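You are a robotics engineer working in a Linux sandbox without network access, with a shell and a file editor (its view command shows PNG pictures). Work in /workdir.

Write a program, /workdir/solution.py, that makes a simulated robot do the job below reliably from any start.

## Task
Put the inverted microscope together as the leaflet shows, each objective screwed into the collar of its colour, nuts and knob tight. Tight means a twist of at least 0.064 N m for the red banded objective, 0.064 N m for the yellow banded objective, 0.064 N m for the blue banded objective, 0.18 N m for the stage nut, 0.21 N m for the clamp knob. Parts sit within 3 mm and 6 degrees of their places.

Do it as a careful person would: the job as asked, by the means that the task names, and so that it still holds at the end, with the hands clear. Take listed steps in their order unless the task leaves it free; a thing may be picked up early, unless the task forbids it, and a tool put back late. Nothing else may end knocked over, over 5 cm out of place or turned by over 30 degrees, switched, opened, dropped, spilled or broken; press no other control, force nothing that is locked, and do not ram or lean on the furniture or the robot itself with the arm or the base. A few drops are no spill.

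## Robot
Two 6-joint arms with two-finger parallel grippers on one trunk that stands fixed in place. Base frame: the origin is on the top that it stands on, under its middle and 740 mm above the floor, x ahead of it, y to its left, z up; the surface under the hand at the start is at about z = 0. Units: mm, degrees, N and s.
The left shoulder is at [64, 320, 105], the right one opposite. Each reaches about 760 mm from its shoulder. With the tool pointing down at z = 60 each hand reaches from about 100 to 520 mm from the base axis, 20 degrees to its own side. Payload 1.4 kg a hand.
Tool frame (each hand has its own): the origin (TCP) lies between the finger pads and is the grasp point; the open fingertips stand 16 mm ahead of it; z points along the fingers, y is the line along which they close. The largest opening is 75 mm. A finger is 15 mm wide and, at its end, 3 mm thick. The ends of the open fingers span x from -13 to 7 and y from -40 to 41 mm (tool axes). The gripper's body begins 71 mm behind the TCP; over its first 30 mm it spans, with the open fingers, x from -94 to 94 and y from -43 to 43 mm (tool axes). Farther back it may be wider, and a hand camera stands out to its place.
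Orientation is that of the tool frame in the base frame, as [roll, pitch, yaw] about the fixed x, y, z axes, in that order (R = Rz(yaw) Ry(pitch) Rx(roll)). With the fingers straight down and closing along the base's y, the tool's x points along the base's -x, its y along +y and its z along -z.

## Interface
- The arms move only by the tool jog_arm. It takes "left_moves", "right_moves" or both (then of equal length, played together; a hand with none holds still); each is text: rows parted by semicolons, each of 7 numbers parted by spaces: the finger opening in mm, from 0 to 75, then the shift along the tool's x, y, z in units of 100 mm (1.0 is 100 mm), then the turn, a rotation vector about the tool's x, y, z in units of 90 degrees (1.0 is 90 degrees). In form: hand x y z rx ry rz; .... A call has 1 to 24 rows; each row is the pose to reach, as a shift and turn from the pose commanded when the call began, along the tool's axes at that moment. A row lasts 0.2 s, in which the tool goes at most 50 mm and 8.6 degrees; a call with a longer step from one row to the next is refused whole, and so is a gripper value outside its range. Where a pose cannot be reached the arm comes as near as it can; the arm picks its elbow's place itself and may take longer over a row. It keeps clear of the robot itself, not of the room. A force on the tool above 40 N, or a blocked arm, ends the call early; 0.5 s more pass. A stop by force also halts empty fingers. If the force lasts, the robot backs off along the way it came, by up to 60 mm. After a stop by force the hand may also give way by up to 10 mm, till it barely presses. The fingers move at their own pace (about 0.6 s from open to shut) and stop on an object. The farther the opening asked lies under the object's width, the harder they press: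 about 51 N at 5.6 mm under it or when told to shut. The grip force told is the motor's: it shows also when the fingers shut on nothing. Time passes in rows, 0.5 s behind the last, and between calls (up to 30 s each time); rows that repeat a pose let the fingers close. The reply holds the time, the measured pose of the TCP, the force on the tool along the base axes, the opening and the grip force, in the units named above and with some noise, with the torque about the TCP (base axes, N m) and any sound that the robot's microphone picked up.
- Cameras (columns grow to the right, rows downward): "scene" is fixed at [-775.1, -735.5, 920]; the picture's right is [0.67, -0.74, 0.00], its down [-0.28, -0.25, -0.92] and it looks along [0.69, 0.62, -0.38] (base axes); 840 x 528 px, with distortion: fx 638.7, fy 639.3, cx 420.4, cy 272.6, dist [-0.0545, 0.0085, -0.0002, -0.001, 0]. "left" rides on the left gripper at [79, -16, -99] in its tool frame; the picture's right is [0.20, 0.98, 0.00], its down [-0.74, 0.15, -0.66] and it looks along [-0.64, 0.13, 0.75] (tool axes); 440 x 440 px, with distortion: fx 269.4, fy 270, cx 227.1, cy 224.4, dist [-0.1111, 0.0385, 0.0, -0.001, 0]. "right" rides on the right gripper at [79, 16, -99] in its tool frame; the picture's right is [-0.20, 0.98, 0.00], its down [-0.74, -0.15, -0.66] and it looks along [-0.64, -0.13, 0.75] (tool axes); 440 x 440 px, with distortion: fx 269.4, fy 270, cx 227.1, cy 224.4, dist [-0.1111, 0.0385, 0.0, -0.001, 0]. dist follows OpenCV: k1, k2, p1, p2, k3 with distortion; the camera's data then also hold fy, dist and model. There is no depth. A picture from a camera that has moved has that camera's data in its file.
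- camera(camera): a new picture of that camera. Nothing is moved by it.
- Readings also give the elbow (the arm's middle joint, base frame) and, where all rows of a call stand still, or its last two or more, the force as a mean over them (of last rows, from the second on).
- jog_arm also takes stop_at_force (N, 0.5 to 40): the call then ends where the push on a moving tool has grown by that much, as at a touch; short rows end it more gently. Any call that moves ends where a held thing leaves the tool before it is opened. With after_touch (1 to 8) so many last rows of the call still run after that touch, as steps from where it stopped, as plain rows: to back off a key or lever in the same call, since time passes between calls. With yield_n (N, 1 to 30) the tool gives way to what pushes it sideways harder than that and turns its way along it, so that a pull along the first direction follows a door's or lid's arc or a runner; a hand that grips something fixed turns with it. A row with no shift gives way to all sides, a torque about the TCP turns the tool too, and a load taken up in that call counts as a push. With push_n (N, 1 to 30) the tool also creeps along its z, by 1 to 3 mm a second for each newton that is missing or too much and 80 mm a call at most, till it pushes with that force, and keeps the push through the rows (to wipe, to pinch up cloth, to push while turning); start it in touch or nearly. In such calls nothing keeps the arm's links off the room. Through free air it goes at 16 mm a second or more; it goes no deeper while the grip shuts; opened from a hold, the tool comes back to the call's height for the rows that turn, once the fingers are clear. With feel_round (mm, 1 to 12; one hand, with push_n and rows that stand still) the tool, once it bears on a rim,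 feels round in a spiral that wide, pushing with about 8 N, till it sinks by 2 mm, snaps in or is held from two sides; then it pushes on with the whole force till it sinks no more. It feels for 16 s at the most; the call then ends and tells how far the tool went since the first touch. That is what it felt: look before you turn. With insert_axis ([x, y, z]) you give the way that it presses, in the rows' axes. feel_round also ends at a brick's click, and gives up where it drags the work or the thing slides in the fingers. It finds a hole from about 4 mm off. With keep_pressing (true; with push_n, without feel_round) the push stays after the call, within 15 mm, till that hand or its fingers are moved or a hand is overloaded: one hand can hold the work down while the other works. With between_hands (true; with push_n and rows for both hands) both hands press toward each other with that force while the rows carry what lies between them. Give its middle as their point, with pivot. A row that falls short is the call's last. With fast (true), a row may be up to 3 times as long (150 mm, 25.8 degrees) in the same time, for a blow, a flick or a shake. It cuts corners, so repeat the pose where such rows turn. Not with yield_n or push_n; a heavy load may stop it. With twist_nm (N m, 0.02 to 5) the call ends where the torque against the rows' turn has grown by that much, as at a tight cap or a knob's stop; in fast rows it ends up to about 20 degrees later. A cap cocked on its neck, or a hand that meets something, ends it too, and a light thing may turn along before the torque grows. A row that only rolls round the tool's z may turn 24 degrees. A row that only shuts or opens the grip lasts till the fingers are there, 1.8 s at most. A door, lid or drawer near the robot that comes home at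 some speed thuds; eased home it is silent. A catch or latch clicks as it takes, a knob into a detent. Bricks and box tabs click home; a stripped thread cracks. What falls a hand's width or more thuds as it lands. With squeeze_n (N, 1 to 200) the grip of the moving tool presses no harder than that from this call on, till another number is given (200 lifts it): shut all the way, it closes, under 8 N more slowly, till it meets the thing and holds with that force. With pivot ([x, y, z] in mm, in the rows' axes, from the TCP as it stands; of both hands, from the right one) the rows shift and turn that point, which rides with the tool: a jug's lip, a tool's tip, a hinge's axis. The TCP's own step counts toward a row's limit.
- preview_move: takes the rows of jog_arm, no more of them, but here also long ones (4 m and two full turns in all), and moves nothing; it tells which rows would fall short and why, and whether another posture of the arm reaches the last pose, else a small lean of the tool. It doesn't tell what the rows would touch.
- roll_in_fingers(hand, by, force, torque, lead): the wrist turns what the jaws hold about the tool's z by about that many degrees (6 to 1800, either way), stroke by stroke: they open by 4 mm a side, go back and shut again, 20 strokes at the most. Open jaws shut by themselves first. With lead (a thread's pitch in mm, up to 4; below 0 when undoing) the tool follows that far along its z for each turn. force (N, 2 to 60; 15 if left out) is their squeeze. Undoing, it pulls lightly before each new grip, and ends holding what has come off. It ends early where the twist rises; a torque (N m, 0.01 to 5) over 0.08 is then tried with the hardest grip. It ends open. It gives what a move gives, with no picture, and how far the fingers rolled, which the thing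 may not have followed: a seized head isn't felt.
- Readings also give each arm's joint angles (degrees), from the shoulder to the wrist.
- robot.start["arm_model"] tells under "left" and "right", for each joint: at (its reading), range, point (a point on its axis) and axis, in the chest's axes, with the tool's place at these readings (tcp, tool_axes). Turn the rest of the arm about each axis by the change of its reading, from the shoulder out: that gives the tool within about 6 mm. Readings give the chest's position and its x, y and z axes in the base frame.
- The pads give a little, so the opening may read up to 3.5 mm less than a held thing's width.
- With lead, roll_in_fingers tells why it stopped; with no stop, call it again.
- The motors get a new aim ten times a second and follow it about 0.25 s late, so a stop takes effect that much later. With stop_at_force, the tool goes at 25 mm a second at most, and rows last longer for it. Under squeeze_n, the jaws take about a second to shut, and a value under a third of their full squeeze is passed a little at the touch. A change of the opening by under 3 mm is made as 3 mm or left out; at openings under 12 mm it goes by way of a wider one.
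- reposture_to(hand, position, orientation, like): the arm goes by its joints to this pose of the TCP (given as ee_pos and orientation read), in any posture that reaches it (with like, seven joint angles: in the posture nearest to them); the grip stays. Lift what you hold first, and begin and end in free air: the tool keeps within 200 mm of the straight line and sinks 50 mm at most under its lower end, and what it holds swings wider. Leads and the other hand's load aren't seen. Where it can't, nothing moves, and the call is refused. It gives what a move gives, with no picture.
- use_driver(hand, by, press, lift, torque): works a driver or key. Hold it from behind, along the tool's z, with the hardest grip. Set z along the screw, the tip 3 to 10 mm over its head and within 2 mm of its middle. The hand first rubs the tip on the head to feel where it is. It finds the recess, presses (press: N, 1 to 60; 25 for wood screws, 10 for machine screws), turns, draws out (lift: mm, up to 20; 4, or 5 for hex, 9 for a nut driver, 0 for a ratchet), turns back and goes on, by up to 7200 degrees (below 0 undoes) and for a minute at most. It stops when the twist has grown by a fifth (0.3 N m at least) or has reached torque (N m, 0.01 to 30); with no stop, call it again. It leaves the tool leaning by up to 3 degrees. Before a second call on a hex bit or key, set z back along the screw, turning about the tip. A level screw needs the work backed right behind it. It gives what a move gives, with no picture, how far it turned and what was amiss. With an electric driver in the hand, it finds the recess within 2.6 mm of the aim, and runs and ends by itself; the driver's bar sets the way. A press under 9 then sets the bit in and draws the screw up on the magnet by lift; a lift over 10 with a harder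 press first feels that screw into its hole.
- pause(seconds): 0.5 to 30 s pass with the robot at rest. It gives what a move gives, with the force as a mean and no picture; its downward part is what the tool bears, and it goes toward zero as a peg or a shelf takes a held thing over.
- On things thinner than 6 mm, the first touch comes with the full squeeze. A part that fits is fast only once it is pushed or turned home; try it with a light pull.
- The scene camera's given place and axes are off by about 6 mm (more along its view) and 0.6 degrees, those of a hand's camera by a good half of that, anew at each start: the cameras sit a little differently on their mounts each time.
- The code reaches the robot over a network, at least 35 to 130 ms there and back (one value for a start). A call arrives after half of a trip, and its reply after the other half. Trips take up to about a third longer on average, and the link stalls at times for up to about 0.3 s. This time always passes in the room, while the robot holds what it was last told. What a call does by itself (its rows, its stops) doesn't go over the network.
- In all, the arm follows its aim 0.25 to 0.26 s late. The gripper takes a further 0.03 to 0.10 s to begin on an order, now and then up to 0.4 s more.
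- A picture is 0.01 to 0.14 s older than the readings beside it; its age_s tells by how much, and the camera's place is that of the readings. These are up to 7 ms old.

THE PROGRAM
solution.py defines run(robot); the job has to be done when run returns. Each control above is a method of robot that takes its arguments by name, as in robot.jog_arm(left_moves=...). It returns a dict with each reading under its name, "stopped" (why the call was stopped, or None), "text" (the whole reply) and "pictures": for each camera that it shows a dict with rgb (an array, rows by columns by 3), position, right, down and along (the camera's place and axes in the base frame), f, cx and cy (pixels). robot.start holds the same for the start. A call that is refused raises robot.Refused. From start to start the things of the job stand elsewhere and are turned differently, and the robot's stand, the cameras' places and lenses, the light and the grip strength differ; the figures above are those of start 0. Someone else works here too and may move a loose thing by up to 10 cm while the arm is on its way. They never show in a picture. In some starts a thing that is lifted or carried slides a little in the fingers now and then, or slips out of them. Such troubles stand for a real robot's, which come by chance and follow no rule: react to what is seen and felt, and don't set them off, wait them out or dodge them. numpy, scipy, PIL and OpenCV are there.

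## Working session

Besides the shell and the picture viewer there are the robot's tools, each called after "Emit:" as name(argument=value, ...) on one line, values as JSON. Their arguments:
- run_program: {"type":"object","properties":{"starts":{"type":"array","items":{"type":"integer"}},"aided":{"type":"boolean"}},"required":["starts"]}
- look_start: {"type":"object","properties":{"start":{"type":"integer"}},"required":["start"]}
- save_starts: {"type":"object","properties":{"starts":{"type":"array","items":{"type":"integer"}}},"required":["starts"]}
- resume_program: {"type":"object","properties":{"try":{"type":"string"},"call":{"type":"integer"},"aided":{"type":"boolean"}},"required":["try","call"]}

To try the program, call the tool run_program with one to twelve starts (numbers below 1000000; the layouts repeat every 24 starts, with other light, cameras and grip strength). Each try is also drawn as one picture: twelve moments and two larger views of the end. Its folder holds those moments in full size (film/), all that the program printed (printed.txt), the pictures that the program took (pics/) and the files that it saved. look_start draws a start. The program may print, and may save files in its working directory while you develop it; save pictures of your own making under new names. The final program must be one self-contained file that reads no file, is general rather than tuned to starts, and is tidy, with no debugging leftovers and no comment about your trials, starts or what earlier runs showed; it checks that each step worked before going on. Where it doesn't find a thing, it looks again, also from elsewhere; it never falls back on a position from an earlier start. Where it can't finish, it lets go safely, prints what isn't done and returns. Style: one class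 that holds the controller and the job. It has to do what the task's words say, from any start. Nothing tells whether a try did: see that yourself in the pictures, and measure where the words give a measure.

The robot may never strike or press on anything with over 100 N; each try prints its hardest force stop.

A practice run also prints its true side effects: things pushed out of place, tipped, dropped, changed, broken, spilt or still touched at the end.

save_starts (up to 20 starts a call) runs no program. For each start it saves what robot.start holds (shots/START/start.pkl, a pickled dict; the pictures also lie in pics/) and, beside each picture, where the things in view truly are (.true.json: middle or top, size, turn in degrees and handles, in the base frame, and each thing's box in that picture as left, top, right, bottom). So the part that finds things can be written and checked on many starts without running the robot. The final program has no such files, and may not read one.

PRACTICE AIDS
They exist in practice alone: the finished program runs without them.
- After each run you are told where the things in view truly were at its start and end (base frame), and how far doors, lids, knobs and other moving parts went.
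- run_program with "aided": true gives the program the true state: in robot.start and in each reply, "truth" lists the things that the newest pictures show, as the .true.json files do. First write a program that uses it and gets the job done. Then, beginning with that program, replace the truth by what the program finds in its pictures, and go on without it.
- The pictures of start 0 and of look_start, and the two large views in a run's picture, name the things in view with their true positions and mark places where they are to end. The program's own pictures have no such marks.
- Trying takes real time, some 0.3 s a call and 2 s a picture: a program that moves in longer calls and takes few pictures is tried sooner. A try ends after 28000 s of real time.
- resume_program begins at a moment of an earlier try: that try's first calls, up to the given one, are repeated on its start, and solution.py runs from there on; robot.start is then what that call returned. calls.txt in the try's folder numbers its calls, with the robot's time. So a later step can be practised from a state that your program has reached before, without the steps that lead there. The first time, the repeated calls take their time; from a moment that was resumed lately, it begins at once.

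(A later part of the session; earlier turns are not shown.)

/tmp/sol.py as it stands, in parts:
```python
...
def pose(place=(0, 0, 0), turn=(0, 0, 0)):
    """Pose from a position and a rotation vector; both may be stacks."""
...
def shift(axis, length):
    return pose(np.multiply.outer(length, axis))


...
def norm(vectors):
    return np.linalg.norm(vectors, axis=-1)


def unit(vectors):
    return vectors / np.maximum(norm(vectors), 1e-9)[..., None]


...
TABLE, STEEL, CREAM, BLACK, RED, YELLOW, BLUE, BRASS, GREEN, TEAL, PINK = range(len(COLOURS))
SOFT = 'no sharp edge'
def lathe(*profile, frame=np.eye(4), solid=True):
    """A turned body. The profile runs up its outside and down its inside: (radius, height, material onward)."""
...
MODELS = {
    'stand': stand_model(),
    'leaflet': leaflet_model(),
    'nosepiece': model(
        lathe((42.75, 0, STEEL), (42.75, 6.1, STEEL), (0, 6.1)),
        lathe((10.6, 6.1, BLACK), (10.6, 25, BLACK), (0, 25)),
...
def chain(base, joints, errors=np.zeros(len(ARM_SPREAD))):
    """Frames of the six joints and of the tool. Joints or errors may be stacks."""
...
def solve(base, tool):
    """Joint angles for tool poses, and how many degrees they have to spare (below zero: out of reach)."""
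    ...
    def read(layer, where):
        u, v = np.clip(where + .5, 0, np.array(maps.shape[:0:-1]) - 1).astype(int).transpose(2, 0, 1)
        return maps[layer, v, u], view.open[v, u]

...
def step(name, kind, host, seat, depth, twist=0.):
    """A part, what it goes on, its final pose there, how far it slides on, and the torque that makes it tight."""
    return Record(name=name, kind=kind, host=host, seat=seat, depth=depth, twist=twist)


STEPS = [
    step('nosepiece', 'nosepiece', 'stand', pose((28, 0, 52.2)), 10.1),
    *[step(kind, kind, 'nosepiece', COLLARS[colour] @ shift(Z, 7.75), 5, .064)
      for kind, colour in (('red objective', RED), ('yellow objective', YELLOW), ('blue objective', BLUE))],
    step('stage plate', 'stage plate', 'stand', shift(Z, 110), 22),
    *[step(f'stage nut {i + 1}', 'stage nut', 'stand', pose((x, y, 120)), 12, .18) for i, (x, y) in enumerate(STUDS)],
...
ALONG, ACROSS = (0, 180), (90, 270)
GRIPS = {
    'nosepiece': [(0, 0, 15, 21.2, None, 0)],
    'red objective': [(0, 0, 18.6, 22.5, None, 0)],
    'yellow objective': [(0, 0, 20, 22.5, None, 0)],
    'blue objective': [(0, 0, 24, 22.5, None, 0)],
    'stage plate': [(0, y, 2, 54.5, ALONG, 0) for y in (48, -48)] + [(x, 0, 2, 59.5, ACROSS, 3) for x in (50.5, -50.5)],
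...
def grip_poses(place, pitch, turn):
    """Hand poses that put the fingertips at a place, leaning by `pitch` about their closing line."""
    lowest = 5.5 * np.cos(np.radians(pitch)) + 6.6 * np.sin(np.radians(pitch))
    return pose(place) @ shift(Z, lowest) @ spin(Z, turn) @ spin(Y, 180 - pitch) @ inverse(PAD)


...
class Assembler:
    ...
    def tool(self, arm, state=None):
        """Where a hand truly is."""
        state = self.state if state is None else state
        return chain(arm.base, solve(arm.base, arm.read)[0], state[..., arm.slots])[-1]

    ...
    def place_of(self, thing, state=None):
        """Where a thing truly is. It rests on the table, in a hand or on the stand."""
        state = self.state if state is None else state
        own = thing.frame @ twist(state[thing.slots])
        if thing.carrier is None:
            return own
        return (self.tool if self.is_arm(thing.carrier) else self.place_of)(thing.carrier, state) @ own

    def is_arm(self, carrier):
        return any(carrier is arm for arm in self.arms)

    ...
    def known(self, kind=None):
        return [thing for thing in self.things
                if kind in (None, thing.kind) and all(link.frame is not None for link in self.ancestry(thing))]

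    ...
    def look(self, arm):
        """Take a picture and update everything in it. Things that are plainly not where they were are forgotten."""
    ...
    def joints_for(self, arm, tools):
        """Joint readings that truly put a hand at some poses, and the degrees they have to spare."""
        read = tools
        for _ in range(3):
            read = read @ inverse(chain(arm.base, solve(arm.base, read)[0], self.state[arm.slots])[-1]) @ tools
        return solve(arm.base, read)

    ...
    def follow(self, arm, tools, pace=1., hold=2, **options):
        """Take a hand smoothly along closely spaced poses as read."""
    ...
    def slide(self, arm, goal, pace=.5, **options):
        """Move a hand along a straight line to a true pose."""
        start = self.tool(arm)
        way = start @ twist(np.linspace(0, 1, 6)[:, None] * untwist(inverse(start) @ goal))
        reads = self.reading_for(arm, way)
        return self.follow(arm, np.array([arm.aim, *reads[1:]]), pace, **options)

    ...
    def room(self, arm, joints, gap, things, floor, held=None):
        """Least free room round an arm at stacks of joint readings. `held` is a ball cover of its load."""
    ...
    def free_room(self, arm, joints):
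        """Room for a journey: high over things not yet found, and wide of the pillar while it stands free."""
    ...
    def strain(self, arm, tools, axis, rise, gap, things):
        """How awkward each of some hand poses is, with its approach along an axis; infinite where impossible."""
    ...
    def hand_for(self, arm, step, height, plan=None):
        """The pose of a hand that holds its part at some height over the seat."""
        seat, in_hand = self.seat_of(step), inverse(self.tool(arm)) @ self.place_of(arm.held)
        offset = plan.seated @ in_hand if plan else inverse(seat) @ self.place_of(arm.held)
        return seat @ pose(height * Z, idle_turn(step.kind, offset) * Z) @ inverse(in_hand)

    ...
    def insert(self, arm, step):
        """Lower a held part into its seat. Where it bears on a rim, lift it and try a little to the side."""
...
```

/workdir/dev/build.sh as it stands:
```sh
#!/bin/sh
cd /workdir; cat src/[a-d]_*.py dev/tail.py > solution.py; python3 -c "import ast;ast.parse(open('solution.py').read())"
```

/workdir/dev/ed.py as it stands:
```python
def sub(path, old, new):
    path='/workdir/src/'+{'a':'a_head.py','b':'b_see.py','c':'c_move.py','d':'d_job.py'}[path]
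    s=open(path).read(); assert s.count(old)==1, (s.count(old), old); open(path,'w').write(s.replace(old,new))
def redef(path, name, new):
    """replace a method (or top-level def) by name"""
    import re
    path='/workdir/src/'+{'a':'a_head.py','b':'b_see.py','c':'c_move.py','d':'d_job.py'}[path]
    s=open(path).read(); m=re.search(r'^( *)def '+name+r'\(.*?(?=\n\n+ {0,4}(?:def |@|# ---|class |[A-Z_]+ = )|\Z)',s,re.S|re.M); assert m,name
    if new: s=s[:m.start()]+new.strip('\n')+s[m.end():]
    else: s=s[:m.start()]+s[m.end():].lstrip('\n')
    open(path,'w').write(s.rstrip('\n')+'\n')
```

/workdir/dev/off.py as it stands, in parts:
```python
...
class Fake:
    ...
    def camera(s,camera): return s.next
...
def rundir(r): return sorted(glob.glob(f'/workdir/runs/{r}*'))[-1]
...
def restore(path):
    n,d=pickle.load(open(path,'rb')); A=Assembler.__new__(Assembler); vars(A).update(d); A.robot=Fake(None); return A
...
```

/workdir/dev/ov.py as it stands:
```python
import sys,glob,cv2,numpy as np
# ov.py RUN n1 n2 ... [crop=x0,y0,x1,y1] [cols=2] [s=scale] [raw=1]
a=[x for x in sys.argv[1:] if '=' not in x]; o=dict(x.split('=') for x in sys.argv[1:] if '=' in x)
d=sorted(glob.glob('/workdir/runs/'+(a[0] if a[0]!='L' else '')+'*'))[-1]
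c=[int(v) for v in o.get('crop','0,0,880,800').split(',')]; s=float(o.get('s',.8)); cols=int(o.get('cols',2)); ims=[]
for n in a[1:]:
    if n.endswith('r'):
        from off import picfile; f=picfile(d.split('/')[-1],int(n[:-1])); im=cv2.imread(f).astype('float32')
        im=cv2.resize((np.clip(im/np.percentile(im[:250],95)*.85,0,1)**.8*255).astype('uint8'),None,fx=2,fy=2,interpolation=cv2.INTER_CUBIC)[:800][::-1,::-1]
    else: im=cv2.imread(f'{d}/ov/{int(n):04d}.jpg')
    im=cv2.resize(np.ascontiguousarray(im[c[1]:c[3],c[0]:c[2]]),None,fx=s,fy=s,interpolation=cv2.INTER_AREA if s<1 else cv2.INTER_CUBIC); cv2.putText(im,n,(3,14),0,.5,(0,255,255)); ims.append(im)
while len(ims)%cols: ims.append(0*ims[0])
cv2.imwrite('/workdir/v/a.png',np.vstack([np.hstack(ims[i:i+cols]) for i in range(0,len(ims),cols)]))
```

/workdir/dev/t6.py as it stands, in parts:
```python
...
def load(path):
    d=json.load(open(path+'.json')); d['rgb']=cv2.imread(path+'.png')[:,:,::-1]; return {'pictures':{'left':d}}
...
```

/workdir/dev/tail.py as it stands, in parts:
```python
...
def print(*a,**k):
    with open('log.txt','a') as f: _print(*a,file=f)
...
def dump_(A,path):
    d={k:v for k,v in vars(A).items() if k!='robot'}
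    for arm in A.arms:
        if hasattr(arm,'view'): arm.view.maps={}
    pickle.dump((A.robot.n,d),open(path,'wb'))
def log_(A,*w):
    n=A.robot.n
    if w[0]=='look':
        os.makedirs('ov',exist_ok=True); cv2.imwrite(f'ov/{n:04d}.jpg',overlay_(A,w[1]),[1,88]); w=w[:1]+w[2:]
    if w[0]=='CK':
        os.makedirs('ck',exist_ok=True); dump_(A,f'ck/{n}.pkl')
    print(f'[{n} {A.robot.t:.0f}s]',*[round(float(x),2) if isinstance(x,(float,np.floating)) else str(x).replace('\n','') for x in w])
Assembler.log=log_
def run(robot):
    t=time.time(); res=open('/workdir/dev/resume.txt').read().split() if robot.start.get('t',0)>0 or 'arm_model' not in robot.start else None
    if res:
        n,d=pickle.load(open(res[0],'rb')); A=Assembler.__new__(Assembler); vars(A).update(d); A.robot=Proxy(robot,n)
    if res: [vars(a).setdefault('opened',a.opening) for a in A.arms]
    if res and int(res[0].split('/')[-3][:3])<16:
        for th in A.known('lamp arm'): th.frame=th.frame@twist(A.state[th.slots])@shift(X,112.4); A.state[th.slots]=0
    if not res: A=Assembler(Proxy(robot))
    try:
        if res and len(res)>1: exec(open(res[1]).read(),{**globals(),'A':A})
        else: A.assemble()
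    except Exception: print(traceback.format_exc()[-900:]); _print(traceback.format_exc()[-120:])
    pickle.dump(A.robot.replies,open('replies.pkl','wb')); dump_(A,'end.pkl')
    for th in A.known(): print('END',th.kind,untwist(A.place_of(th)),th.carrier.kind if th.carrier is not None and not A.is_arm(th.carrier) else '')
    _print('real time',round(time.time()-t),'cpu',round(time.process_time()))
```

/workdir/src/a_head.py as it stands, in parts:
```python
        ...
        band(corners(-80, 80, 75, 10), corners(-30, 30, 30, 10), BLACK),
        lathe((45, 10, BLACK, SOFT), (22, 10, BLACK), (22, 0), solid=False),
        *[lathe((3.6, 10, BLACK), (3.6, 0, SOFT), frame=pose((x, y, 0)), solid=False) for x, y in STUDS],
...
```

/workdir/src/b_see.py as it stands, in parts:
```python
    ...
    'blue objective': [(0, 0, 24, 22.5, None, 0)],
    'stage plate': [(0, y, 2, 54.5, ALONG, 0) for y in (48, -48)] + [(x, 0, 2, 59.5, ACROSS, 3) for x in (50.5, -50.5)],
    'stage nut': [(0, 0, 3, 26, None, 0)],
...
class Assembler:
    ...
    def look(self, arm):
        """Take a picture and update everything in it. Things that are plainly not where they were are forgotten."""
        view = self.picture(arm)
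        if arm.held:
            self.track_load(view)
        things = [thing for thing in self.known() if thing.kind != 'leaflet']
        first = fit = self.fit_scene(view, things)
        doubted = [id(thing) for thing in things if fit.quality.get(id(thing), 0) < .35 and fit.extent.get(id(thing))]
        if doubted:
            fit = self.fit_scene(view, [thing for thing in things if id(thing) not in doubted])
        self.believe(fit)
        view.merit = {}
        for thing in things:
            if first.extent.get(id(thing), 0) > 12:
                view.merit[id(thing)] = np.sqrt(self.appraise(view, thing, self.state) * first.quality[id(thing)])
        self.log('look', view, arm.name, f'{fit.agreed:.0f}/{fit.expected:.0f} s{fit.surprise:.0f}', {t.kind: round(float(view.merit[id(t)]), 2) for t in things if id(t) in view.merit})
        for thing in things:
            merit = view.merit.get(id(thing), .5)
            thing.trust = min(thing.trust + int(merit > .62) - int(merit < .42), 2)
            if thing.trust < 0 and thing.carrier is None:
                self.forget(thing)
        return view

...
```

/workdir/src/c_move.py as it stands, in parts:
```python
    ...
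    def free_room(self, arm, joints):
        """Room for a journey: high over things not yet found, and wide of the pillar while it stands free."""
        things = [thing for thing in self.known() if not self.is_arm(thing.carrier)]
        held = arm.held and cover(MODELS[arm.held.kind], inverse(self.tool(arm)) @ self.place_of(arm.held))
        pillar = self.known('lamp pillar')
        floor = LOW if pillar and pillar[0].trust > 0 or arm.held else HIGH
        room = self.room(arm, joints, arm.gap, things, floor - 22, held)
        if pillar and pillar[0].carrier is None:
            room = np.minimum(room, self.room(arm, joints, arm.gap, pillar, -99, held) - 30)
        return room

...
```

View /workdir/v/a.png

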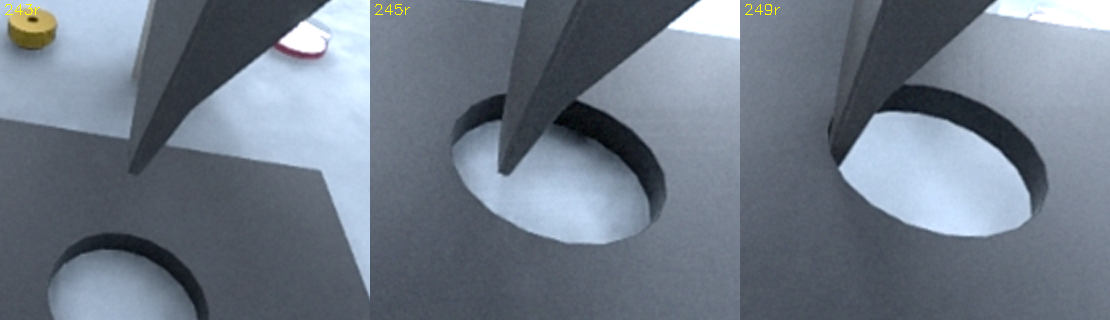

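```bash
cd /workdir/dev; python3 - <<'EOF'
from ed import *
sub('a',"lathe((45, 10, BLACK, SOFT), (22, 10, BLACK), (22, 0), solid=False)","lathe((45, 10, BLACK, SOFT), (24.3, 10, BLACK), (22, 7, BLACK, SOFT), (22, 0), solid=False)")
sub('b',"[(0, y, 2, 54.5, ALONG, 0) for y in (48, -48)] + [(x, 0, 2, 59.5, ACROSS, 3) for x in (50.5, -50.5)]","[(0, y, 2, 52.5, ALONG, 0) for y in (48.5, -48.5)] + [(x, 0, 2, 57.5, ACROSS, 3) for x in (51, -51)]")
sub('c',"self.room(arm, joints, arm.gap, pillar, -99, held) - 30)",".4 * self.room(arm, joints, arm.gap, pillar, -99, held))")
redef('c','travel','''
    def route(self, arm, ends, margin):
        """The shortest way between two postures through random raised ones that keeps some margin, as straight legs."""
        upright = arm.held is not None and arm.held.kind == 'culture dish'
        share = self.random.choice([0, 0, .15, .3, .5, .7, .85, 1, 1], (400, 1))
        tools = chain(arm.base, ends[0] + share * (ends[1] - ends[0]))[-1]
        outward = unit((tools[:, :3, 3] - arm.base[:3, 3]) * [1, 1, 0])
        offsets = self.random.uniform((-170, -60, 0, 0, -50), (50, 60, 190, 35 * (not upright), 50), (400, 5))
        out, side, up, lean, turn = (offsets * self.random.uniform(.2, 1.2, (400, 1))).T[..., None]
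        tools[:, :3, :3] = (pose(turn=-lean * np.cross(Z, outward)) @ pose(turn=turn * Z) @ tools)[:, :3, :3]
        tools[:, :3, 3] += out * outward + side * np.cross(Z, outward) + up * Z
        vias, spare = solve(arm.base, tools)
        vias = vias[spare > 2]
        nodes = np.r_[ends, vias[self.free_room(arm, vias) > margin + 2][:70]]
        tips, rooms = chain(arm.base, ends)[-1][:, :3, 3], self.free_room(arm, ends)
        lengths = norm((nodes[:, None] - nodes) * [7, 6, 6, 4, 3, 1.5]) + 30
        legs = {}
        while len(legs) < 250:
            before = shortest_path(lengths, directed=False, indices=0, return_predecessors=True)[1]
            if before[1] < 0:
                break
            way = [1]
            while way[0]:
                way.insert(0, before[way[0]])
            unchecked = [leg for leg in zip(way, way[1:]) if leg not in legs]
            if not unchecked:
                self.log('travel', arm.name, nodes[way].round(), len(legs), rooms, margin)
                return [legs[leg] for leg in zip(way, way[1:])]
            a, b = unchecked[0]
            joints = legs[a, b] = np.linspace(nodes[a], nodes[b], 3 + int(lengths[a, b] / 14))
            gone = norm(chain(arm.base, joints)[-1][:, None, :3, 3] - tips)
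            if (self.free_room(arm, joints) < np.minimum((rooms - 2 + margin * gone / 100).min(1), margin)).any():
                lengths[a, b] = lengths[b, a] = 0
        return None

    def travel(self, arm, goal):
        """Take a hand round all things to a true pose."""
        end, spare = self.joints_for(arm, goal)
        if spare < 0:
            raise RuntimeError('a pose is out of reach')
        ends = np.array([solve(arm.base, arm.read)[0], end])
        legs = next(filter(None, (self.route(arm, ends, margin) for margin in (20, 16, 12, 9, 7, 5))), None)
        if not legs:
            raise RuntimeError('there is no free way for the arm')
        arm.aim = arm.read
        for leg in legs:
            if self.follow(arm, chain(arm.base, leg)[-1], .6 if arm.held else 1, 2 * (leg is legs[-1])):
                raise RuntimeError('the arm met something on its way')
''')
EOF
cd ..; python3 - <<'EOF'
s=open('dev/tail.py').read()
s=s.replace("w=w[:1]+w[2:]\n","""v=w[1]; w=w[:1]+w[2:]
        LOOKS.append(dict(n=n,arm=v.arm.name,gap=v.arm.gap,cam=A.camera(v.arm),tool=A.tool(v.arm),read=v.arm.read,things=[(t.kind,A.place_of(t),'hand' if A.is_arm(t.carrier) else t.carrier and t.carrier.kind,v.merit.get(id(t))) for t in A.known()]))
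""").replace("def log_(A,*w):","LOOKS=[]\ndef log_(A,*w):").replace("dump_(A,'end.pkl')","dump_(A,'end.pkl'); pickle.dump(LOOKS,open('looks.pkl','wb'))")
s=s.replace("{t.kind:","{SHORT(t.kind):")
s=s.replace("    print(f'[{n} {A.robot.t:.0f}s]'","    w=[' '.join(f'{SHORT[k]}{round(100*m)}' for k,m in x) if isinstance(x,list) and x and isinstance(x[0],tuple) else x for x in w]\n    print(f'[{n} {A.robot.t:.0f}s]'")
s=s.replace("LOOKS=[]","LOOKS=[]; SHORT={k:k.split()[0] if 'objective' in k else k.split()[-1] for k in MODELS}")
open('dev/tail.py','w').write(s)
import sys; sys.path.insert(0,'dev')
from ed import *
sub('b',"{t.kind: round(float(view.merit[id(t)]), 2) for t in things if id(t) in view.merit}","[(t.kind, view.merit[id(t)]) for t in things if id(t) in view.merit]")
EOF
cat > dev/t4.py <<'EOF'
from off import *
A=restore(rundir('016')+'/end.pkl'); arm=A.arms[0]; step=STEPS[4]; plan=A.plan_
goal=A.hand_for(arm,step,step.depth+16,plan); end,sp=A.joints_for(arm,goal); q=solve(arm.base,arm.read)[0]
for m in (20,16,12,9):
    t=time.time(); r=A.route(arm,np.array([q,end]),m); print(m,r is not None,time.time()-t)
EOF
python3 dev/t4.py; echo "/workdir/runs/016_start0/ck/240.pkl" > dev/resume.txt; dev/build.sh
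```

```text
20 False 1.8067355155944824
16 False 1.7731497287750244
travel left [[-56.  -1. 114.  60.   9. -44.]
 [-45. -18. 105.  75.   4. -17.]
 [  7.  -2.  96.  74.  -0.   0.]] 40 [14.33 19.09] 12
12 True 1.0218470096588135
travel left [[-56.  -1. 114.  60.   9. -44.]
 [-53.  -4. 110.  60.   5. -18.]
 [-26. -12. 100.  73.   1.  -0.]
 [  7.  -2.  96.  74.  -0.   0.]] 58 [14.33 19.09] 9
9 True 1.4610512256622314
```

Emit:
resume_program(try="016_start0", call=240)

```text
start 0: the program ran to its end; ended at 1254 s after 267 calls; force stops 0; side effects: none; picture: runs/017_start0/film.png
truly, at the start (base frame, mm): microscope stand middle [330.0, 290.0, 66.0], turned -82.0 degrees; nosepiece middle [195.0, 531.0, 13.0], turned -90.0 degrees; stage plate middle [195.0, 22.0, 5.0], turned -100.0 degrees; dish ring middle [379.0, 525.0, 9.0], turned -89.0 degrees; culture dish middle [370.0, -114.0, 7.0], turned -116.0 degrees; lamp pillar middle [320.0, -25.0, 91.0], turned -54.0 degrees; lamp arm middle [468.0, -80.0, 11.0], turned -101.0 degrees; condenser middle [492.0, 531.0, 24.0], turned -72.0 degrees; light filter middle [197.0, -142.0, 7.0], turned -65.0 degrees; lamp housing middle [477.0, 617.0, 25.0], turned -86.0 degrees; eyepiece middle [267.0, 634.0, 27.0], turned -112.0 degrees; eyecup middle [380.0, 619.0, 10.0], turned -108.0 degrees; eyepiece middle [536.0, 681.0, 27.0], turned -124.0 degrees; eyecup middle [424.0, 692.0, 10.0], turned -65.0 degrees; red banded objective middle [107.0, 511.0, 17.0], turned -103.0 degrees; yellow banded objective middle [216.0, 670.0, 20.0], turned -78.0 degrees
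truly, at the end (base frame, mm): microscope stand middle [330.0, 290.0, 66.0], turned -82.0 degrees; nosepiece middle [335.0, 253.0, 65.0], turned -84.0 degrees; stage plate middle [332.0, 281.0, 115.0], turned -82.0 degrees; lamp pillar middle [320.0, -25.0, 91.0], turned -54.0 degrees; lamp arm middle [468.0, -80.0, 11.0], turned -101.0 degrees; condenser middle [492.0, 531.0, 24.0], turned -72.0 degrees; light filter middle [197.0, -142.0, 7.0], turned -65.0 degrees; lamp housing middle [477.0, 617.0, 25.0], turned -86.0 degrees; eyepiece middle [218.0, 601.0, 27.0], turned -115.0 degrees; eyecup middle [380.0, 619.0, 10.0], turned -108.0 degrees; eyepiece middle [536.0, 681.0, 27.0], turned -124.0 degrees; eyecup middle [424.0, 692.0, 10.0], turned -65.0 degrees; yellow banded objective middle [361.0, 242.0, 80.0], turned -146.0 degrees; blue banded objective middle [312.0, 237.0, 83.0], turned -67.0 degrees; stage nut middle [227.0, 189.0, 7.0], turned -116.0 degrees; clamp knob middle [315.0, 695.0, 8.0], turned -70.0 degrees
 screw
    raise RuntimeError(f'the {step.name} does not come tight')
RuntimeError: the stage nut 2 does not come tight

real time 585 cpu 35
```

```bash
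cd /workdir; W=150 dev/L | grep -v -e travel -e ' back' | head -120
```

```text
[240 548s] plan stage plate left cost 20.57 pitch 14 width 57.5 stroke 0 [[-57. 3. 125. 43. 8. -44.] [7. -4. 106. 65. -1. 1.]]
[243 553s] look left 314/376 s3 stand70 nosepiece48 plate79 nut65 nut62 dish61 pillar62 arm87
[245 558s] look left 202/272 s3 plate64 nut61 nut51 arm83
[247 561s] gripped 55.7 57.5 [0.77 -0.59 -0.97 0.25 -0.08 -0.2] 51.7
[249 563s] slip [-2. 0. 2. 0. -0.64 0.] 0.54 0.41
[249 563s] look left 288/365 s9 stand71 nosepiece55 yellow53 plate64 nut57 arm80
[249 563s] in hand [-0.63 -0.68 -0.47 0.45 -0.08 0.01] 55.7 [-0.3 -0.5 -5.3]
[253 575s] look left 417/503 s5 stand81 plate70 ring74 condenser76 housing83 eyepiece67 eyecup80 eyecup79
[253 575s] CK stage plate brought
[255 577s] look left 416/505 s5 stand81 plate71 ring74 housing82 eyepiece63 eyecup79 eyecup79
[255 577s] lined [-1.53 -0.9 23.78 -0.36 0.13 0.28]
[257 581s] pecked [0. 0. 0.] [0.78 0.43 18.05 -0.39 -0.14 -0.01] [1. 0.5 -3.1]
[258 583s] pressed [0.53 0.51 -0.82 -0.2 -0.15 -0.02] [1.6 1.3 4.6]
[259 583s] look left 386/464 s5 stand83 plate70 ring75 housing78 eyepiece62 eyecup75
[259 583s] seen [-0.06 1.03 -0.02 -0.09 -0.17 0.27]
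[259 583s] CK stage plate inserted
[263 588s] look left 410/503 s3 stand84 nosepiece60 plate64 ring74 condenser82 housing82 eyepiece61 eyecup78
[263 588s] CK stage plate done [-0.24 1.14 -0.54 -0.06 -0.03 0.16]
[263 588s] plan stage nut left cost 40.66 pitch 21 width 26 stroke 105 [[-40. 21. 104. 35. 2. -10.] [7. 6. 94. 66. 14. -42.]]
[266 594s] look left 241/285 s4 nut62 nut66 pillar87 arm79
[268 598s] look left 199/245 s9 nut60 nut61 pillar77 arm79
[270 602s] gripped 24.6 26 [1.1 -1.11 -0.5 0.04 0.16 0.2] 51.1
[272 604s] look left 209/234 s8 nut52 pillar88 arm84
[272 604s] in hand [0.86 0.07 -0.36 -0. 0.08 0.01] 24.6 [0. 0.4 -1.3]
[275 613s] look left 320/395 s10 stand84 plate83 nut39 ring80 knob64 housing49 eyepiece74 eyecup74 eyecup74
[275 613s] CK stage nut 1 brought
[277 615s] look left 302/392 s4 stand89 plate61 nut40 ring79 knob67 condenser68 housing67 eyepiece71 eyecup73 eyecup75
[277 615s] lined [-0.56 1.52 16.4 0.59 -0.14 -0.]
[279 619s] pecked [0. 0. 0.] [0.54 0.14 6.17 0.03 -0. 0.] [3.3 0.4 2.7]
 [280] TEXT ['stopped in row 3 (left hand): the force on the tool changed by as much as was asked; the commanded pose now li']
[280 620s] pressed [0.73 0.47 5.76 0.86 0.13 -0.] [-3.8 0.1 -2.]
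[281 620s] look left 311/392 s3 stand84 plate75 nut44 ring87 knob61 condenser77 housing64 eyepiece70 eyecup74 eyecup76
[281 620s] seen [-0.26 0.75 5.75 0.86 0.04 -0.]
[281 620s] CK stage nut 1 inserted
[282 625s] stroke 0 92.22 5.75 [-0.53 0.99 5.21] [-2.9 -1.5 1.2] [-0.08 -0.06 0.03] 24.6
[284 632s] stroke 1 92.7 5.56 [-0.77 1.24 5.19] [-3.1 -1.9 2.4] [0.2 -0.12 0.05] 24.6
[286 636s] look left 330/421 s6 stand85 plate77 nut50 knob63 condenser81 housing67 eyepiece66 eyecup72
[286 636s] seen [-0.08 0.29 5.47 0.79 0.09 0.]
[287 640s] stroke 2 92.39 5.47 [-0.24 2.12 4.55] [-2.1 -2.7 0.5] [0.15 -0.08 0.04] 24.6
[289 646s] stroke 3 92.15 5.28 [-0.97 1.62 4.06] [-1.8 -0.8 -0.1] [0.02 0. 0.04] 25.0
[291 653s] stroke 4 92.48 5.09 [-1.2 1.41 4.27] [-2.6 -0.8 0.4] [0.03 0.03 0.07] 25.0
[293 656s] look left 328/423 s3 stand83 plate75 nut48 ring83 knob62 condenser79 housing70 eyepiece68 eyecup76
[293 656s] seen [-0.06 0.2 4.74 0.67 0.11 0.]
[294 660s] stroke 5 92.04 4.74 [-0.44 1.8 3.85] [-1.4 -1.1 -1.1] [0.02 0.06 0.06] 25.0
[296 668s] stroke 6 92.32 4.55 [-0.82 1.33 4.52] [2.3 -0.1 4.9] [0.03 0.03 0.05] 25.0
[298 674s] stroke 7 92.16 4.36 [-0.36 1.74 4.03] [-0.7 -0.8 4.8] [0.01 -0.02 0.03] 25.0
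[300 677s] look left 335/426 s3 stand81 plate75 nut50 ring86 knob64 condenser81 housing68 eyepiece67 eyecup80
[300 677s] seen [0.24 -0.01 4.15 0.55 0.04 -0.]
[301 682s] stroke 8 92.47 4.15 [-0.79 1.5 3.48] [-2.1 -1.1 0.2] [0.06 0.05 0.07] 25.0
[303 689s] stroke 9 92.04 3.96 [-0.18 1.82 2.91] [-2.6 -1.5 0.] [-0.07 0.09 0.02] 25.0
[305 696s] stroke 10 92.4 3.77 [-0.45 1.27 2.67] [3.8 0.1 3.2] [-0.02 0.08 0.05] 25.0
[307 699s] look left 339/427 s2 stand82 plate77 nut49 ring80 knob66 condenser79 housing72 eyepiece68 eyecup79
[307 699s] seen [0.37 -0.1 3.48 0.51 0.01 -0.]
[308 704s] stroke 11 92.45 3.48 [-0.69 1.17 2.3] [-3. -0.9 0.] [0.05 -0.08 0.08] 24.6
[310 710s] stroke 12 91.97 3.28 [0.06 1.3 2.03] [-4. -0.8 -1.] [-0.06 -0.06 0.02] 24.6
[312 718s] stroke 13 92.41 3.09 [-1.13 1.05 1.91] [-2. -1.9 0.7] [0.17 -0.08 0.06] 24.6
[314 720s] look left 338/426 s4 stand83 plate74 nut51 knob67 condenser78 housing70 eyepiece69 eyecup82
[314 720s] seen [0.6 -0.24 2.83 0.47 -0.07 0.]
[315 725s] stroke 14 92.08 2.83 [-0.49 1.27 2.05] [-2. -0.8 0.2] [-0.13 0. 0.04] 24.6
[317 732s] stroke 15 92.62 2.64 [-0.46 1.85 1.54] [-2.9 -1.3 0.6] [0.18 -0.15 0.04] 24.6
[319 738s] stroke 16 92.26 2.45 [-0.86 1.42 0.63] [3.6 0.9 3.] [0.01 0.09 0.1] 24.6
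[321 741s] look left 332/429 s4 stand81 plate70 nut51 knob66 condenser80 housing70 eyepiece68 eyecup77
[321 741s] seen [0.73 -0.31 2.19 0.45 -0.15 0.]
[322 746s] stroke 17 92.3 2.19 [-0.88 1.1 1.05] [-2.8 -0.7 0.1] [0.07 -0.07 0.06] 24.6
[324 753s] stroke 18 92.5 2.0 [-0.61 1.56 0.65] [-2.8 -1.2 -0.3] [0.06 -0.06 0.07] 24.6
[326 759s] stroke 19 92.42 1.81 [-1.43 1.1 0.32] [-2.5 -0.3 0.] [0.01 0.05 0.04] 24.6
[328 762s] look left 327/429 s2 stand83 plate70 nut50 knob62 condenser78 housing70 eyepiece69
[328 762s] seen [0.81 -0.36 1.47 0.4 -0.15 -0.]
[329 767s] stroke 20 92.6 1.47 [-1.07 0.8 -0.08] [-2.8 -2. 0.4] [0.03 0.04 0.06] 25.0
[331 774s] stroke 21 92.23 1.28 [-0.99 1.14 -0.05] [-1.7 -1. 0.8] [-0.04 0.02 0.02] 25.0
[333 780s] stroke 22 92.2 1.08 [-0.62 1.43 0.14] [-2.4 -1.8 -0.1] [0.05 -0.06 0.04] 25.0
[335 783s] look left 342/435 s3 stand83 plate71 nut50 knob68 condenser80 housing76 eyepiece68 eyecup74
[335 783s] seen [0.87 -0.39 0.8 0.37 -0.22 -0.]
 [336] TEXT ['stopped in row 12 (left hand): the torque grew by the amount asked; the commanded pose is now the measured one']
[336 788s] stroke 23 70.7 0.8 [-0.36 1.7 0.2] [0.9 1.1 2.1] [-0.02 -0.02 -0.09] 24.3
[337 790s] tighten 70.94 [0.26 -0.07 0.13]
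[338 791s] tighten 72.58 [0.19 -0.04 0.22]
[339 793s] tighten 74.43 [0.04 0.14 0.2]
[340 794s] tighten 76.04 [-0.07 0. 0.27]
[341 796s] tighten 78.05 [-0.14 0.13 0.25]
[342 797s] tighten 79.75 [-0.07 0.08 0.33]
[343 799s] tighten 81.7 [-0.06 0.08 0.35]
[344 800s] tighten 83.45 [-0.05 -0.01 0.37]
[348 804s] look left 236/357 s11 stand81 nosepiece47 red45 yellow45 plate47 nut27 arm79
[348 804s] CK stage nut 1 done [0.93 -0.39 0.82 0.37 -0.21 -0.]
[348 804s] plan stage nut left cost 41.65 pitch 21 width 26 stroke 105 [[-34. 37. 80. 43. 0. -3.] [-26. -13. 112. 69. 14. -46.]]
[351 811s] look left 201/231 s2 nut60 arm81
[353 815s] look left 185/214 s5 nut63 arm81
[356 819s] gripped 24.3 26 [1. -0.73 -1.09 0.03 0.18 -0.21] 50.7
[358 822s] slip [-5. 0. 3. 0. 9. 0.] 0.5 0.4
[358 822s] look left 170/179 s11 nut33 arm83
[358 822s] in hand [-3.54 0.29 -0.18 -0.03 0.45 -0.08] 24.3 [0.4 -0.2 -2.2]
[361 829s] slip [-1. 0. 3. 0. 3. 0.] 0.52 0.36
[361 829s] look left 502/610 s3 stand80 nosepiece58 plate75 nut54 condenser80 housing63 eyepiece61 eyecup78
[361 829s] CK stage nut 2 brought
[363 832s] look left 460/575 s12 stand80 nosepiece63 plate70 nut43 eyepiece60
[363 832s] lined [-2.16 -1.66 14.14 -0.67 0.07 -0.]
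[365 836s] pecked [0. 0. 0.] [1.02 -0.15 8.91 0.19 -0.08 0.] [0. -0.5 5.8]
 [366] TEXT ['stopped in row 2 (left hand): the force on the tool changed by as much as was asked; the commanded pose now li']
[366 837s] pressed [-0.41 -0.09 8.86 0.39 -0.03 -0.] [-2.9 0.8 0.9]
[367 837s] look left 460/564 s9 stand81 nosepiece59 plate73 nut45 eyepiece59
[367 837s] seen [0.29 -0.31 9.03 0.48 0.01 0.]
[367 837s] CK stage nut 2 inserted
[368 842s] stroke 0 92.24 9.03 [1.53 -0.98 9.1] [-2.7 0.8 3.7] [0.03 -0.06 0.03] 24.6
 [369] TEXT ['heard: thud']
[370 849s] stroke 1 92.3 8.83 [1.38 1.98 7.06] [-2.2 -1.1 -1.7] [0.01 0.01 0.02] 21.8
[372 852s] look left 406/460 s9 stand81 nosepiece55 plate81 nut0 eyepiece60
[372 852s] seen [0.29 -0.31 9.03 0.48 0.01 -0.]
[373 856s] stroke 2 92.41 9.03 [1.25 2.32 8.66] [0.9 -0.5 -0.1] [0.01 0.02 0.] 21.8
[375 863s] stroke 3 92.31 8.83 [1.06 2.46 7.26] [-0.9 0.3 -1.1] [0.02 0.02 0.03] 21.8
[377 870s] stroke 4 92.4 8.64 [1.12 2.52 6.83] [-1.7 -0.1 -1.9] [0. -0.02 0.02] 21.8
[379 872s] look left 400/457 s3 stand81 nosepiece59 plate80 nut3 eyepiece58
[379 872s] seen [0.29 -0.31 9.03 0.48 0.01 -0.]
[380 877s] stroke 5 92.25 9.03 [1.05 2.14 7.99] [-2.2 0.1 -2.] [0.06 0.01 0.01] 21.8
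[382 884s] stroke 6 92.4 8.83 [1.09 2.68 7.31] [1.2 -1. 0.9] [0.01 -0.03 0.] 21.8
[384 890s] stroke 7 92.65 8.64 [1.4 2.95 7.46] [-1.3 -1. -2.7] [0.01 -0.02 0.06] 21.8
[386 893s] look left 405/461 s3 stand81 nosepiece56 plate81 nut3 eyepiece60
[386 893s] seen [0.29 -0.31 9.03 0.48 0.01 0.]
[387 898s] stroke 8 92.57 9.03 [1.53 2.21 8.14] [-2.4 -0.2 -2.6] [0.05 -0.06 0.04] 21.8
[389 905s] stroke 9 92.67 8.83 [0.98 3.2 7.83] [-0.5 -0.7 -0.6] [0.02 0.03 0.01] 21.8
```

```bash
cd /workdir; python3 dev/ov.py 017 268 272 281 353 358 361 363 367 348 crop=330,300,530,500 s=1.7 cols=3
```

```text
(no output)
```

View /workdir/v/a.png

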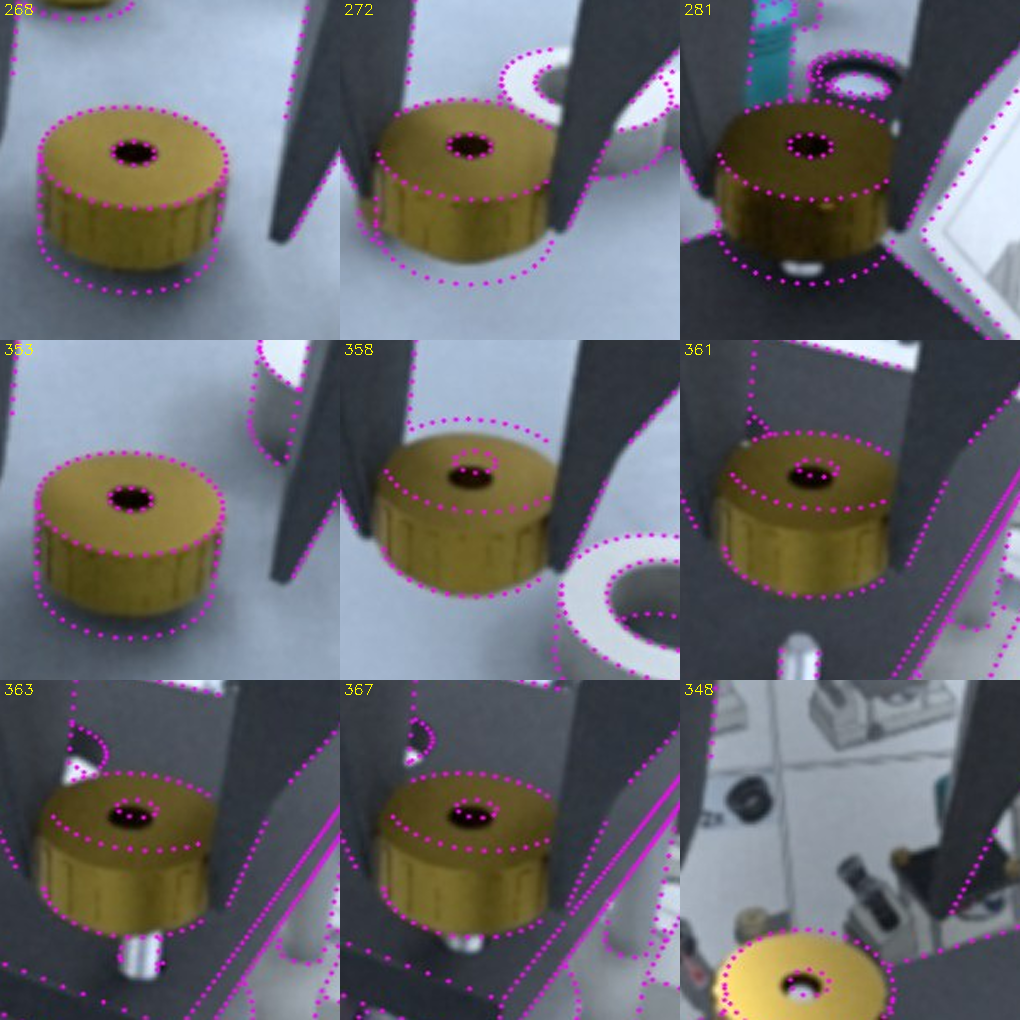

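```bash
cd /workdir; python3 - <<'EOF'
import json,glob
seen={}
for f in glob.glob('shots/0/pics/*.true.json')+glob.glob('shots/1/pics/*.true.json'):
    d=json.load(open(f))
    for t in (d if isinstance(d,list) else d.get('things',d.get('truth',[]))):
        seen.setdefault(t.get('name'),t.get('size'))
print(seen)
EOF
cat > dev/s2.py <<'EOF'
arm=A.arms[0]
order=sorted([t for t in A.known() if t.kind in GRIPS],key=lambda t:solve(arm.base,A.place_of(t)@grip_poses((0,0,20),20,0))[0][0]*0+np.arctan2(*(A.place_of(t)-arm.base)[1::-1,3]))
done=set()
for th in order:
    if th.kind in done or th.frame is None or th.kind in('stage plate',): continue
    others=[o for o in A.known() if o is not th]; x,y,tip,w,turns,_=GRIPS[th.kind][0]; top=2*MODELS[th.kind].centre[2]
    turns=np.arange(0,360,15) if turns is None else np.array(turns); used=0
    try:
        for pitches in ((0,7,14,21,28),(36,42)):
            grips=grip_poses((x,y,max(tip,8)),np.array(pitches)[:,None],turns); rise=max(66,top+15-tip)
            cost=A.strain(arm,A.place_of(th)@grips,Z,rise,72,others+[th])+np.array(pitches)[:,None]/7
            if not np.isfinite(cost.min()): print('no pose',th.kind,pitches); continue
            g=grips[np.unravel_index(cost.argmin(),cost.shape)]; arm.opening=72
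            A.travel(arm,shift(Z,rise)@A.place_of(th)@g); print('INSPECT',th.kind,A.robot.n+1,A.robot.n+3); A.look(arm)
            if th.frame is None: break
            arm.aim=arm.read; A.slide(arm,shift(Z,2)@A.place_of(th)@g,stop_at_force=15); th.trust=2; A.look(arm)
            A.slide(arm,shift(Z,rise)@A.tool(arm)); done.add(th.kind)
    except RuntimeError as e: print(th.kind,e)
EOF
echo "/workdir/runs/009_start0/ck/63.pkl /workdir/dev/s2.py" > dev/resume.txt; dev/build.sh
```

```text
{'microscope stand': [298.0, 178.0, 132.0], 'nosepiece': [86.0, 86.0, 25.0], 'stage plate': [160.0, 150.0, 10.0], 'dish ring': [58.0, 58.0, 17.0], 'culture dish': [35.0, 35.0, 13.0], 'lamp pillar': [26.0, 32.0, 181.0], 'lamp arm': [156.0, 52.0, 22.0], 'condenser': [40.0, 40.0, 48.0], 'light filter': [32.0, 32.0, 14.0], 'lamp housing': [50.0, 50.0, 50.0], 'eyepiece': [30.0, 30.0, 54.0], 'eyecup': [38.0, 38.0, 20.0], 'red banded objective': [22.0, 22.0, 33.0], 'yellow banded objective': [22.0, 22.0, 39.0]}
```

Emit:
resume_program(try="009_start0", call=63)

```text
start 0: the program ran to its end; ended at 331 s after 89 calls; force stops 0; side effects: none; picture: runs/018_start0/film.png
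truly, at the start (base frame, mm): microscope stand middle [330.0, 290.0, 66.0], turned -82.0 degrees; nosepiece middle [195.0, 531.0, 13.0], turned -90.0 degrees; stage plate middle [195.0, 22.0, 5.0], turned -100.0 degrees; dish ring middle [379.0, 525.0, 9.0], turned -89.0 degrees; culture dish middle [370.0, -114.0, 7.0], turned -116.0 degrees; lamp pillar middle [320.0, -25.0, 91.0], turned -54.0 degrees; lamp arm middle [468.0, -80.0, 11.0], turned -101.0 degrees; condenser middle [492.0, 531.0, 24.0], turned -72.0 degrees; light filter middle [197.0, -142.0, 7.0], turned -65.0 degrees; lamp housing middle [477.0, 617.0, 25.0], turned -86.0 degrees; eyepiece middle [267.0, 634.0, 27.0], turned -112.0 degrees; eyecup middle [380.0, 619.0, 10.0], turned -108.0 degrees; eyepiece middle [536.0, 681.0, 27.0], turned -124.0 degrees; eyecup middle [424.0, 692.0, 10.0], turned -65.0 degrees; red banded objective middle [107.0, 511.0, 17.0], turned -103.0 degrees; yellow banded objective middle [216.0, 670.0, 20.0], turned -78.0 degrees
truly, at the end (base frame, mm): microscope stand middle [330.0, 290.0, 66.0], turned -82.0 degrees; nosepiece middle [195.0, 531.0, 13.0], turned -90.0 degrees; stage plate middle [195.0, 22.0, 5.0], turned -100.0 degrees; dish ring middle [379.0, 525.0, 9.0], turned -89.0 degrees; lamp pillar middle [320.0, -25.0, 91.0], turned -54.0 degrees; lamp arm middle [468.0, -80.0, 11.0], turned -101.0 degrees; condenser middle [492.0, 531.0, 24.0], turned -72.0 degrees; light filter middle [197.0, -142.0, 7.0], turned -65.0 degrees; lamp housing middle [477.0, 617.0, 25.0], turned -86.0 degrees; eyepiece middle [218.0, 601.0, 27.0], turned -115.0 degrees; eyecup middle [380.0, 619.0, 10.0], turned -108.0 degrees; eyepiece middle [536.0, 681.0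, 27.0], turned -124.0 degrees; eyecup middle [424.0, 692.0, 10.0], turned -65.0 degrees; red banded objective middle [107.0, 511.0, 17.0], turned -103.0 degrees; yellow banded objective middle [216.0, 670.0, 20.0], turned -78.0 degrees; blue banded objective middle [284.0, 570.0, 23.0], turned -89.0 degrees
: Input operand 0 does not have enough dimensions (has 0, gufunc core with signature (n?,k),(k,m?)->(n?,m?) requires 1)

real time 122 cpu 18
```

```bash
cd /workdir; W=150 dev/L | grep -v -e travel -e ' look' | tr '\n' ';' | head -c 3000
```

```text
INSPECT light filter 67 69;INSPECT light filter 72 74;INSPECT culture dish 78 80;INSPECT culture dish 83 85;INSPECT lamp pillar 90 92;INSPECT lamp pillar 95 97;no pose lamp arm (0, 7, 14, 21, 28);no pose lamp arm (36, 42);INSPECT stage nut 102 104;no pose stage nut (36, 42);INSPECT condenser 109 111;INSPECT condenser 114 116;INSPECT dish ring 119 121;INSPECT dish ring 124 126;INSPECT lamp housing 129 131;INSPECT lamp housing 134 136;no pose eyepiece (0, 7, 14, 21, 28);no pose eyepiece (36, 42);INSPECT eyecup 139 141;INSPECT eyecup 144 146;INSPECT blue objective 149 151;[149 324s] forget eyepiece;^^^^^^^^^^^^^^^^^^^^; File "<string>", line 11, in <module>; File "solution.py", line 1202, in strain; room[spare > 2] = self.room(arm, joints[spare > 2], gap, things, -8); ~~~~~~~~~^^^^^^^^^^^^^^^^^^^^^^^^^^^^^^^^^^^^^^^^^; File "solution.py", line 1040, in room; rooms = [(np.minimum(self.distance_to(things, points), points[..., 2] - floor) - radii - 8 * (radii > 15)).min(-1),; ~~~~~~~~~~~~~~~~^^^^^^^^^^^^^^^^; File "solution.py", line 844, in distance_to; local = carry(inverse(self.place_of(thing)), flat); ~~~~~~~~~~~~~^^^^^^^; File "solution.py", line 665, in place_of; own = thing.frame @ twist(state[thing.slots]); ~~~~~~~~~~~~^~~~~~~~~~~~~~~~~~~~~~~~~~~;ValueError: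 matmul: Input operand 0 does not have enough dimensions (has 0, gufunc core with signature (n?,k),(k,m?)->(n?,m?) requires 1);;
```

```bash
cd /workdir; python3 dev/ov.py 018 69 74 80 85 111 116 121 126 131 136 141 146 crop=300,250,580,530 s=1.15 cols=4
```

```text
(no output)
```

View /workdir/v/a.png

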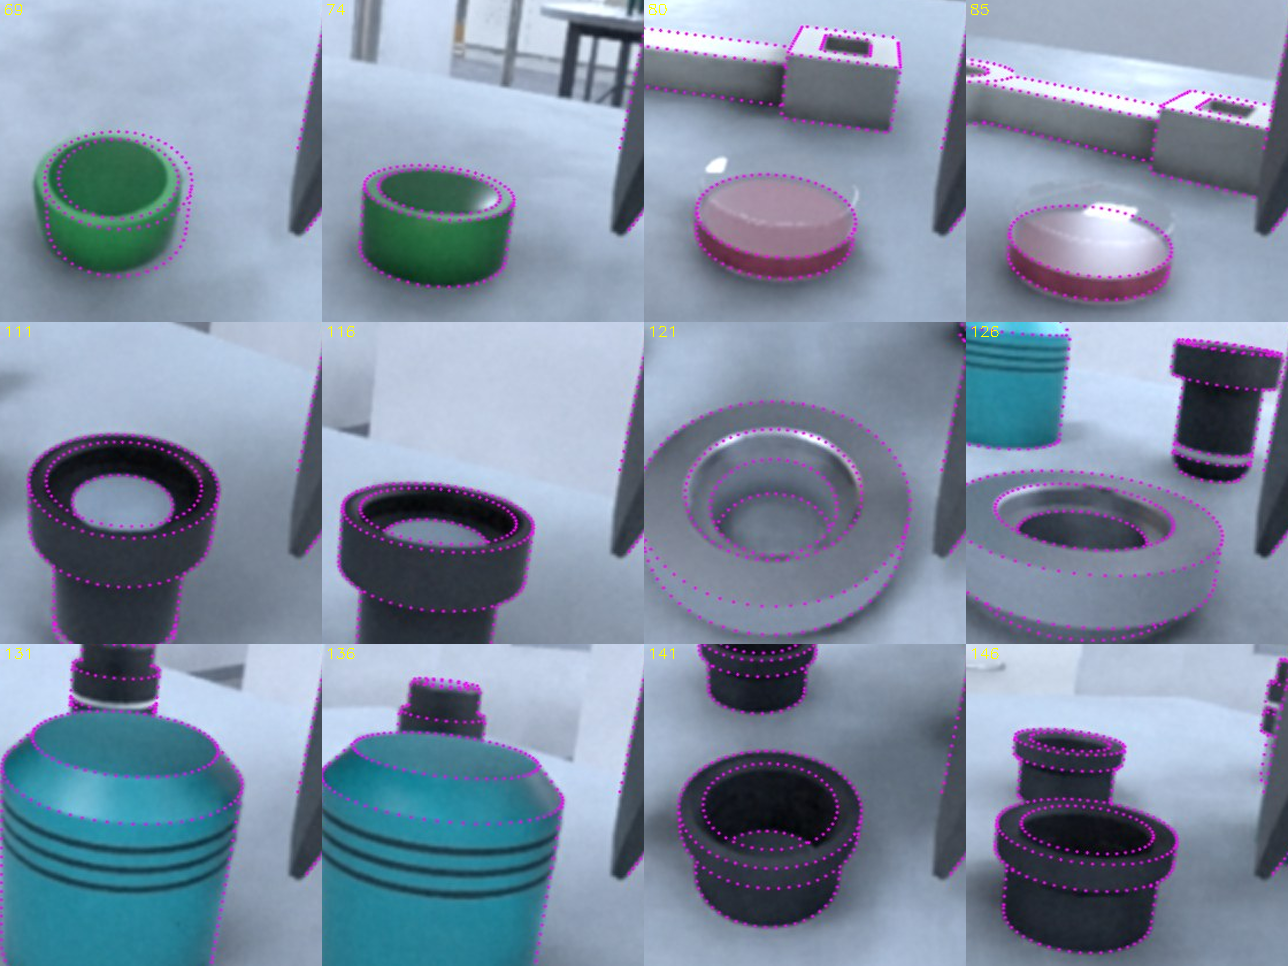

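```bash
cd /workdir; W=110 dev/L | grep -e ' look' | cut -d' ' -f1,5- | head -32; python3 dev/ov.py 018 67 92 97 151 crop=200,100,680,640 s=.62 cols=4
```

```text
[67 146/165 s2 plate78 dish79 arm86 filter73
[69 99/184 s27 plate43 dish78 arm87 filter30
[72 52/68 s6 filter68
[74 86/115 s3 plate89 filter61
[78 205/236 s6 nut67 dish65 pillar86 arm79
[80 185/206 s3 nut58 dish73 arm79
[83 203/274 s13 nut64 dish37 pillar90 arm67
[85 167/219 s23 nut54 dish55 pillar65 arm78
[90 173/186 s4 nut40 pillar88 arm80
[92 298/364 s10 plate87 nut49 nut62 dish56 pillar73 arm81 filter69
[95 159/190 s4 nut73 pillar77 arm75
[97 205/284 s15 nut67 nut68 dish64 pillar55 arm82
[102 146/172 s10 stand75 plate82 nut60 nut37 pillar39 arm61
[104 186/223 s5 plate73 nut62 nut53 pillar85
[109 246/281 s5 condenser81 housing77 eyepiece69 eyecup80
[111 250/284 s15 ring74 condenser80 housing84 eyecup81
[114 269/312 s4 condenser83 housing78 eyepiece65
[116 280/333 s6 condenser80 housing77 eyepiece62
[119 363/428 s10 blue76 ring79 knob66 condenser80 housing82 eyepiece65 eyecup78
[121 205/218 s6 ring81 condenser81 housing85
[124 401/453 s2 ring84 condenser82 housing78 eyepiece58 eyecup84 eyecup80
[126 351/407 s4 ring73 condenser83 housing69 eyepiece81 eyecup82 eyecup77
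[129 286/383 s13 condenser63 housing71 eyepiece66 eyecup78
[131 387/474 s8 condenser72 housing76 eyepiece59 eyecup76 eyecup81
[134 319/376 s3 condenser79 housing76 eyepiece66 eyecup82
[136 372/422 s9 condenser77 housing76 eyepiece69 eyecup81 eyecup81
[139 350/420 s9 ring90 knob57 condenser78 housing75 eyepiece0 eyepiece76 eyecup76 eyecup82
[141 303/371 s5 ring75 knob59 housing77 eyepiece62 eyecup73 eyecup79
[144 320/380 s2 knob62 condenser79 housing81 eyepiece60 eyecup76 eyecup83
[146 315/379 s4 ring73 knob65 condenser81 housing77 eyepiece68 eyecup73 eyecup80
[149 467/535 s4 nosepiece78 yellow71 blue73 ring75 knob74 housing82 eyepiece7 eyepiece64 eyecu
[151 397/487 s5 nosepiece69 yellow28 blue75 ring71 knob76 housing83 eyecup81 eyecup79
```

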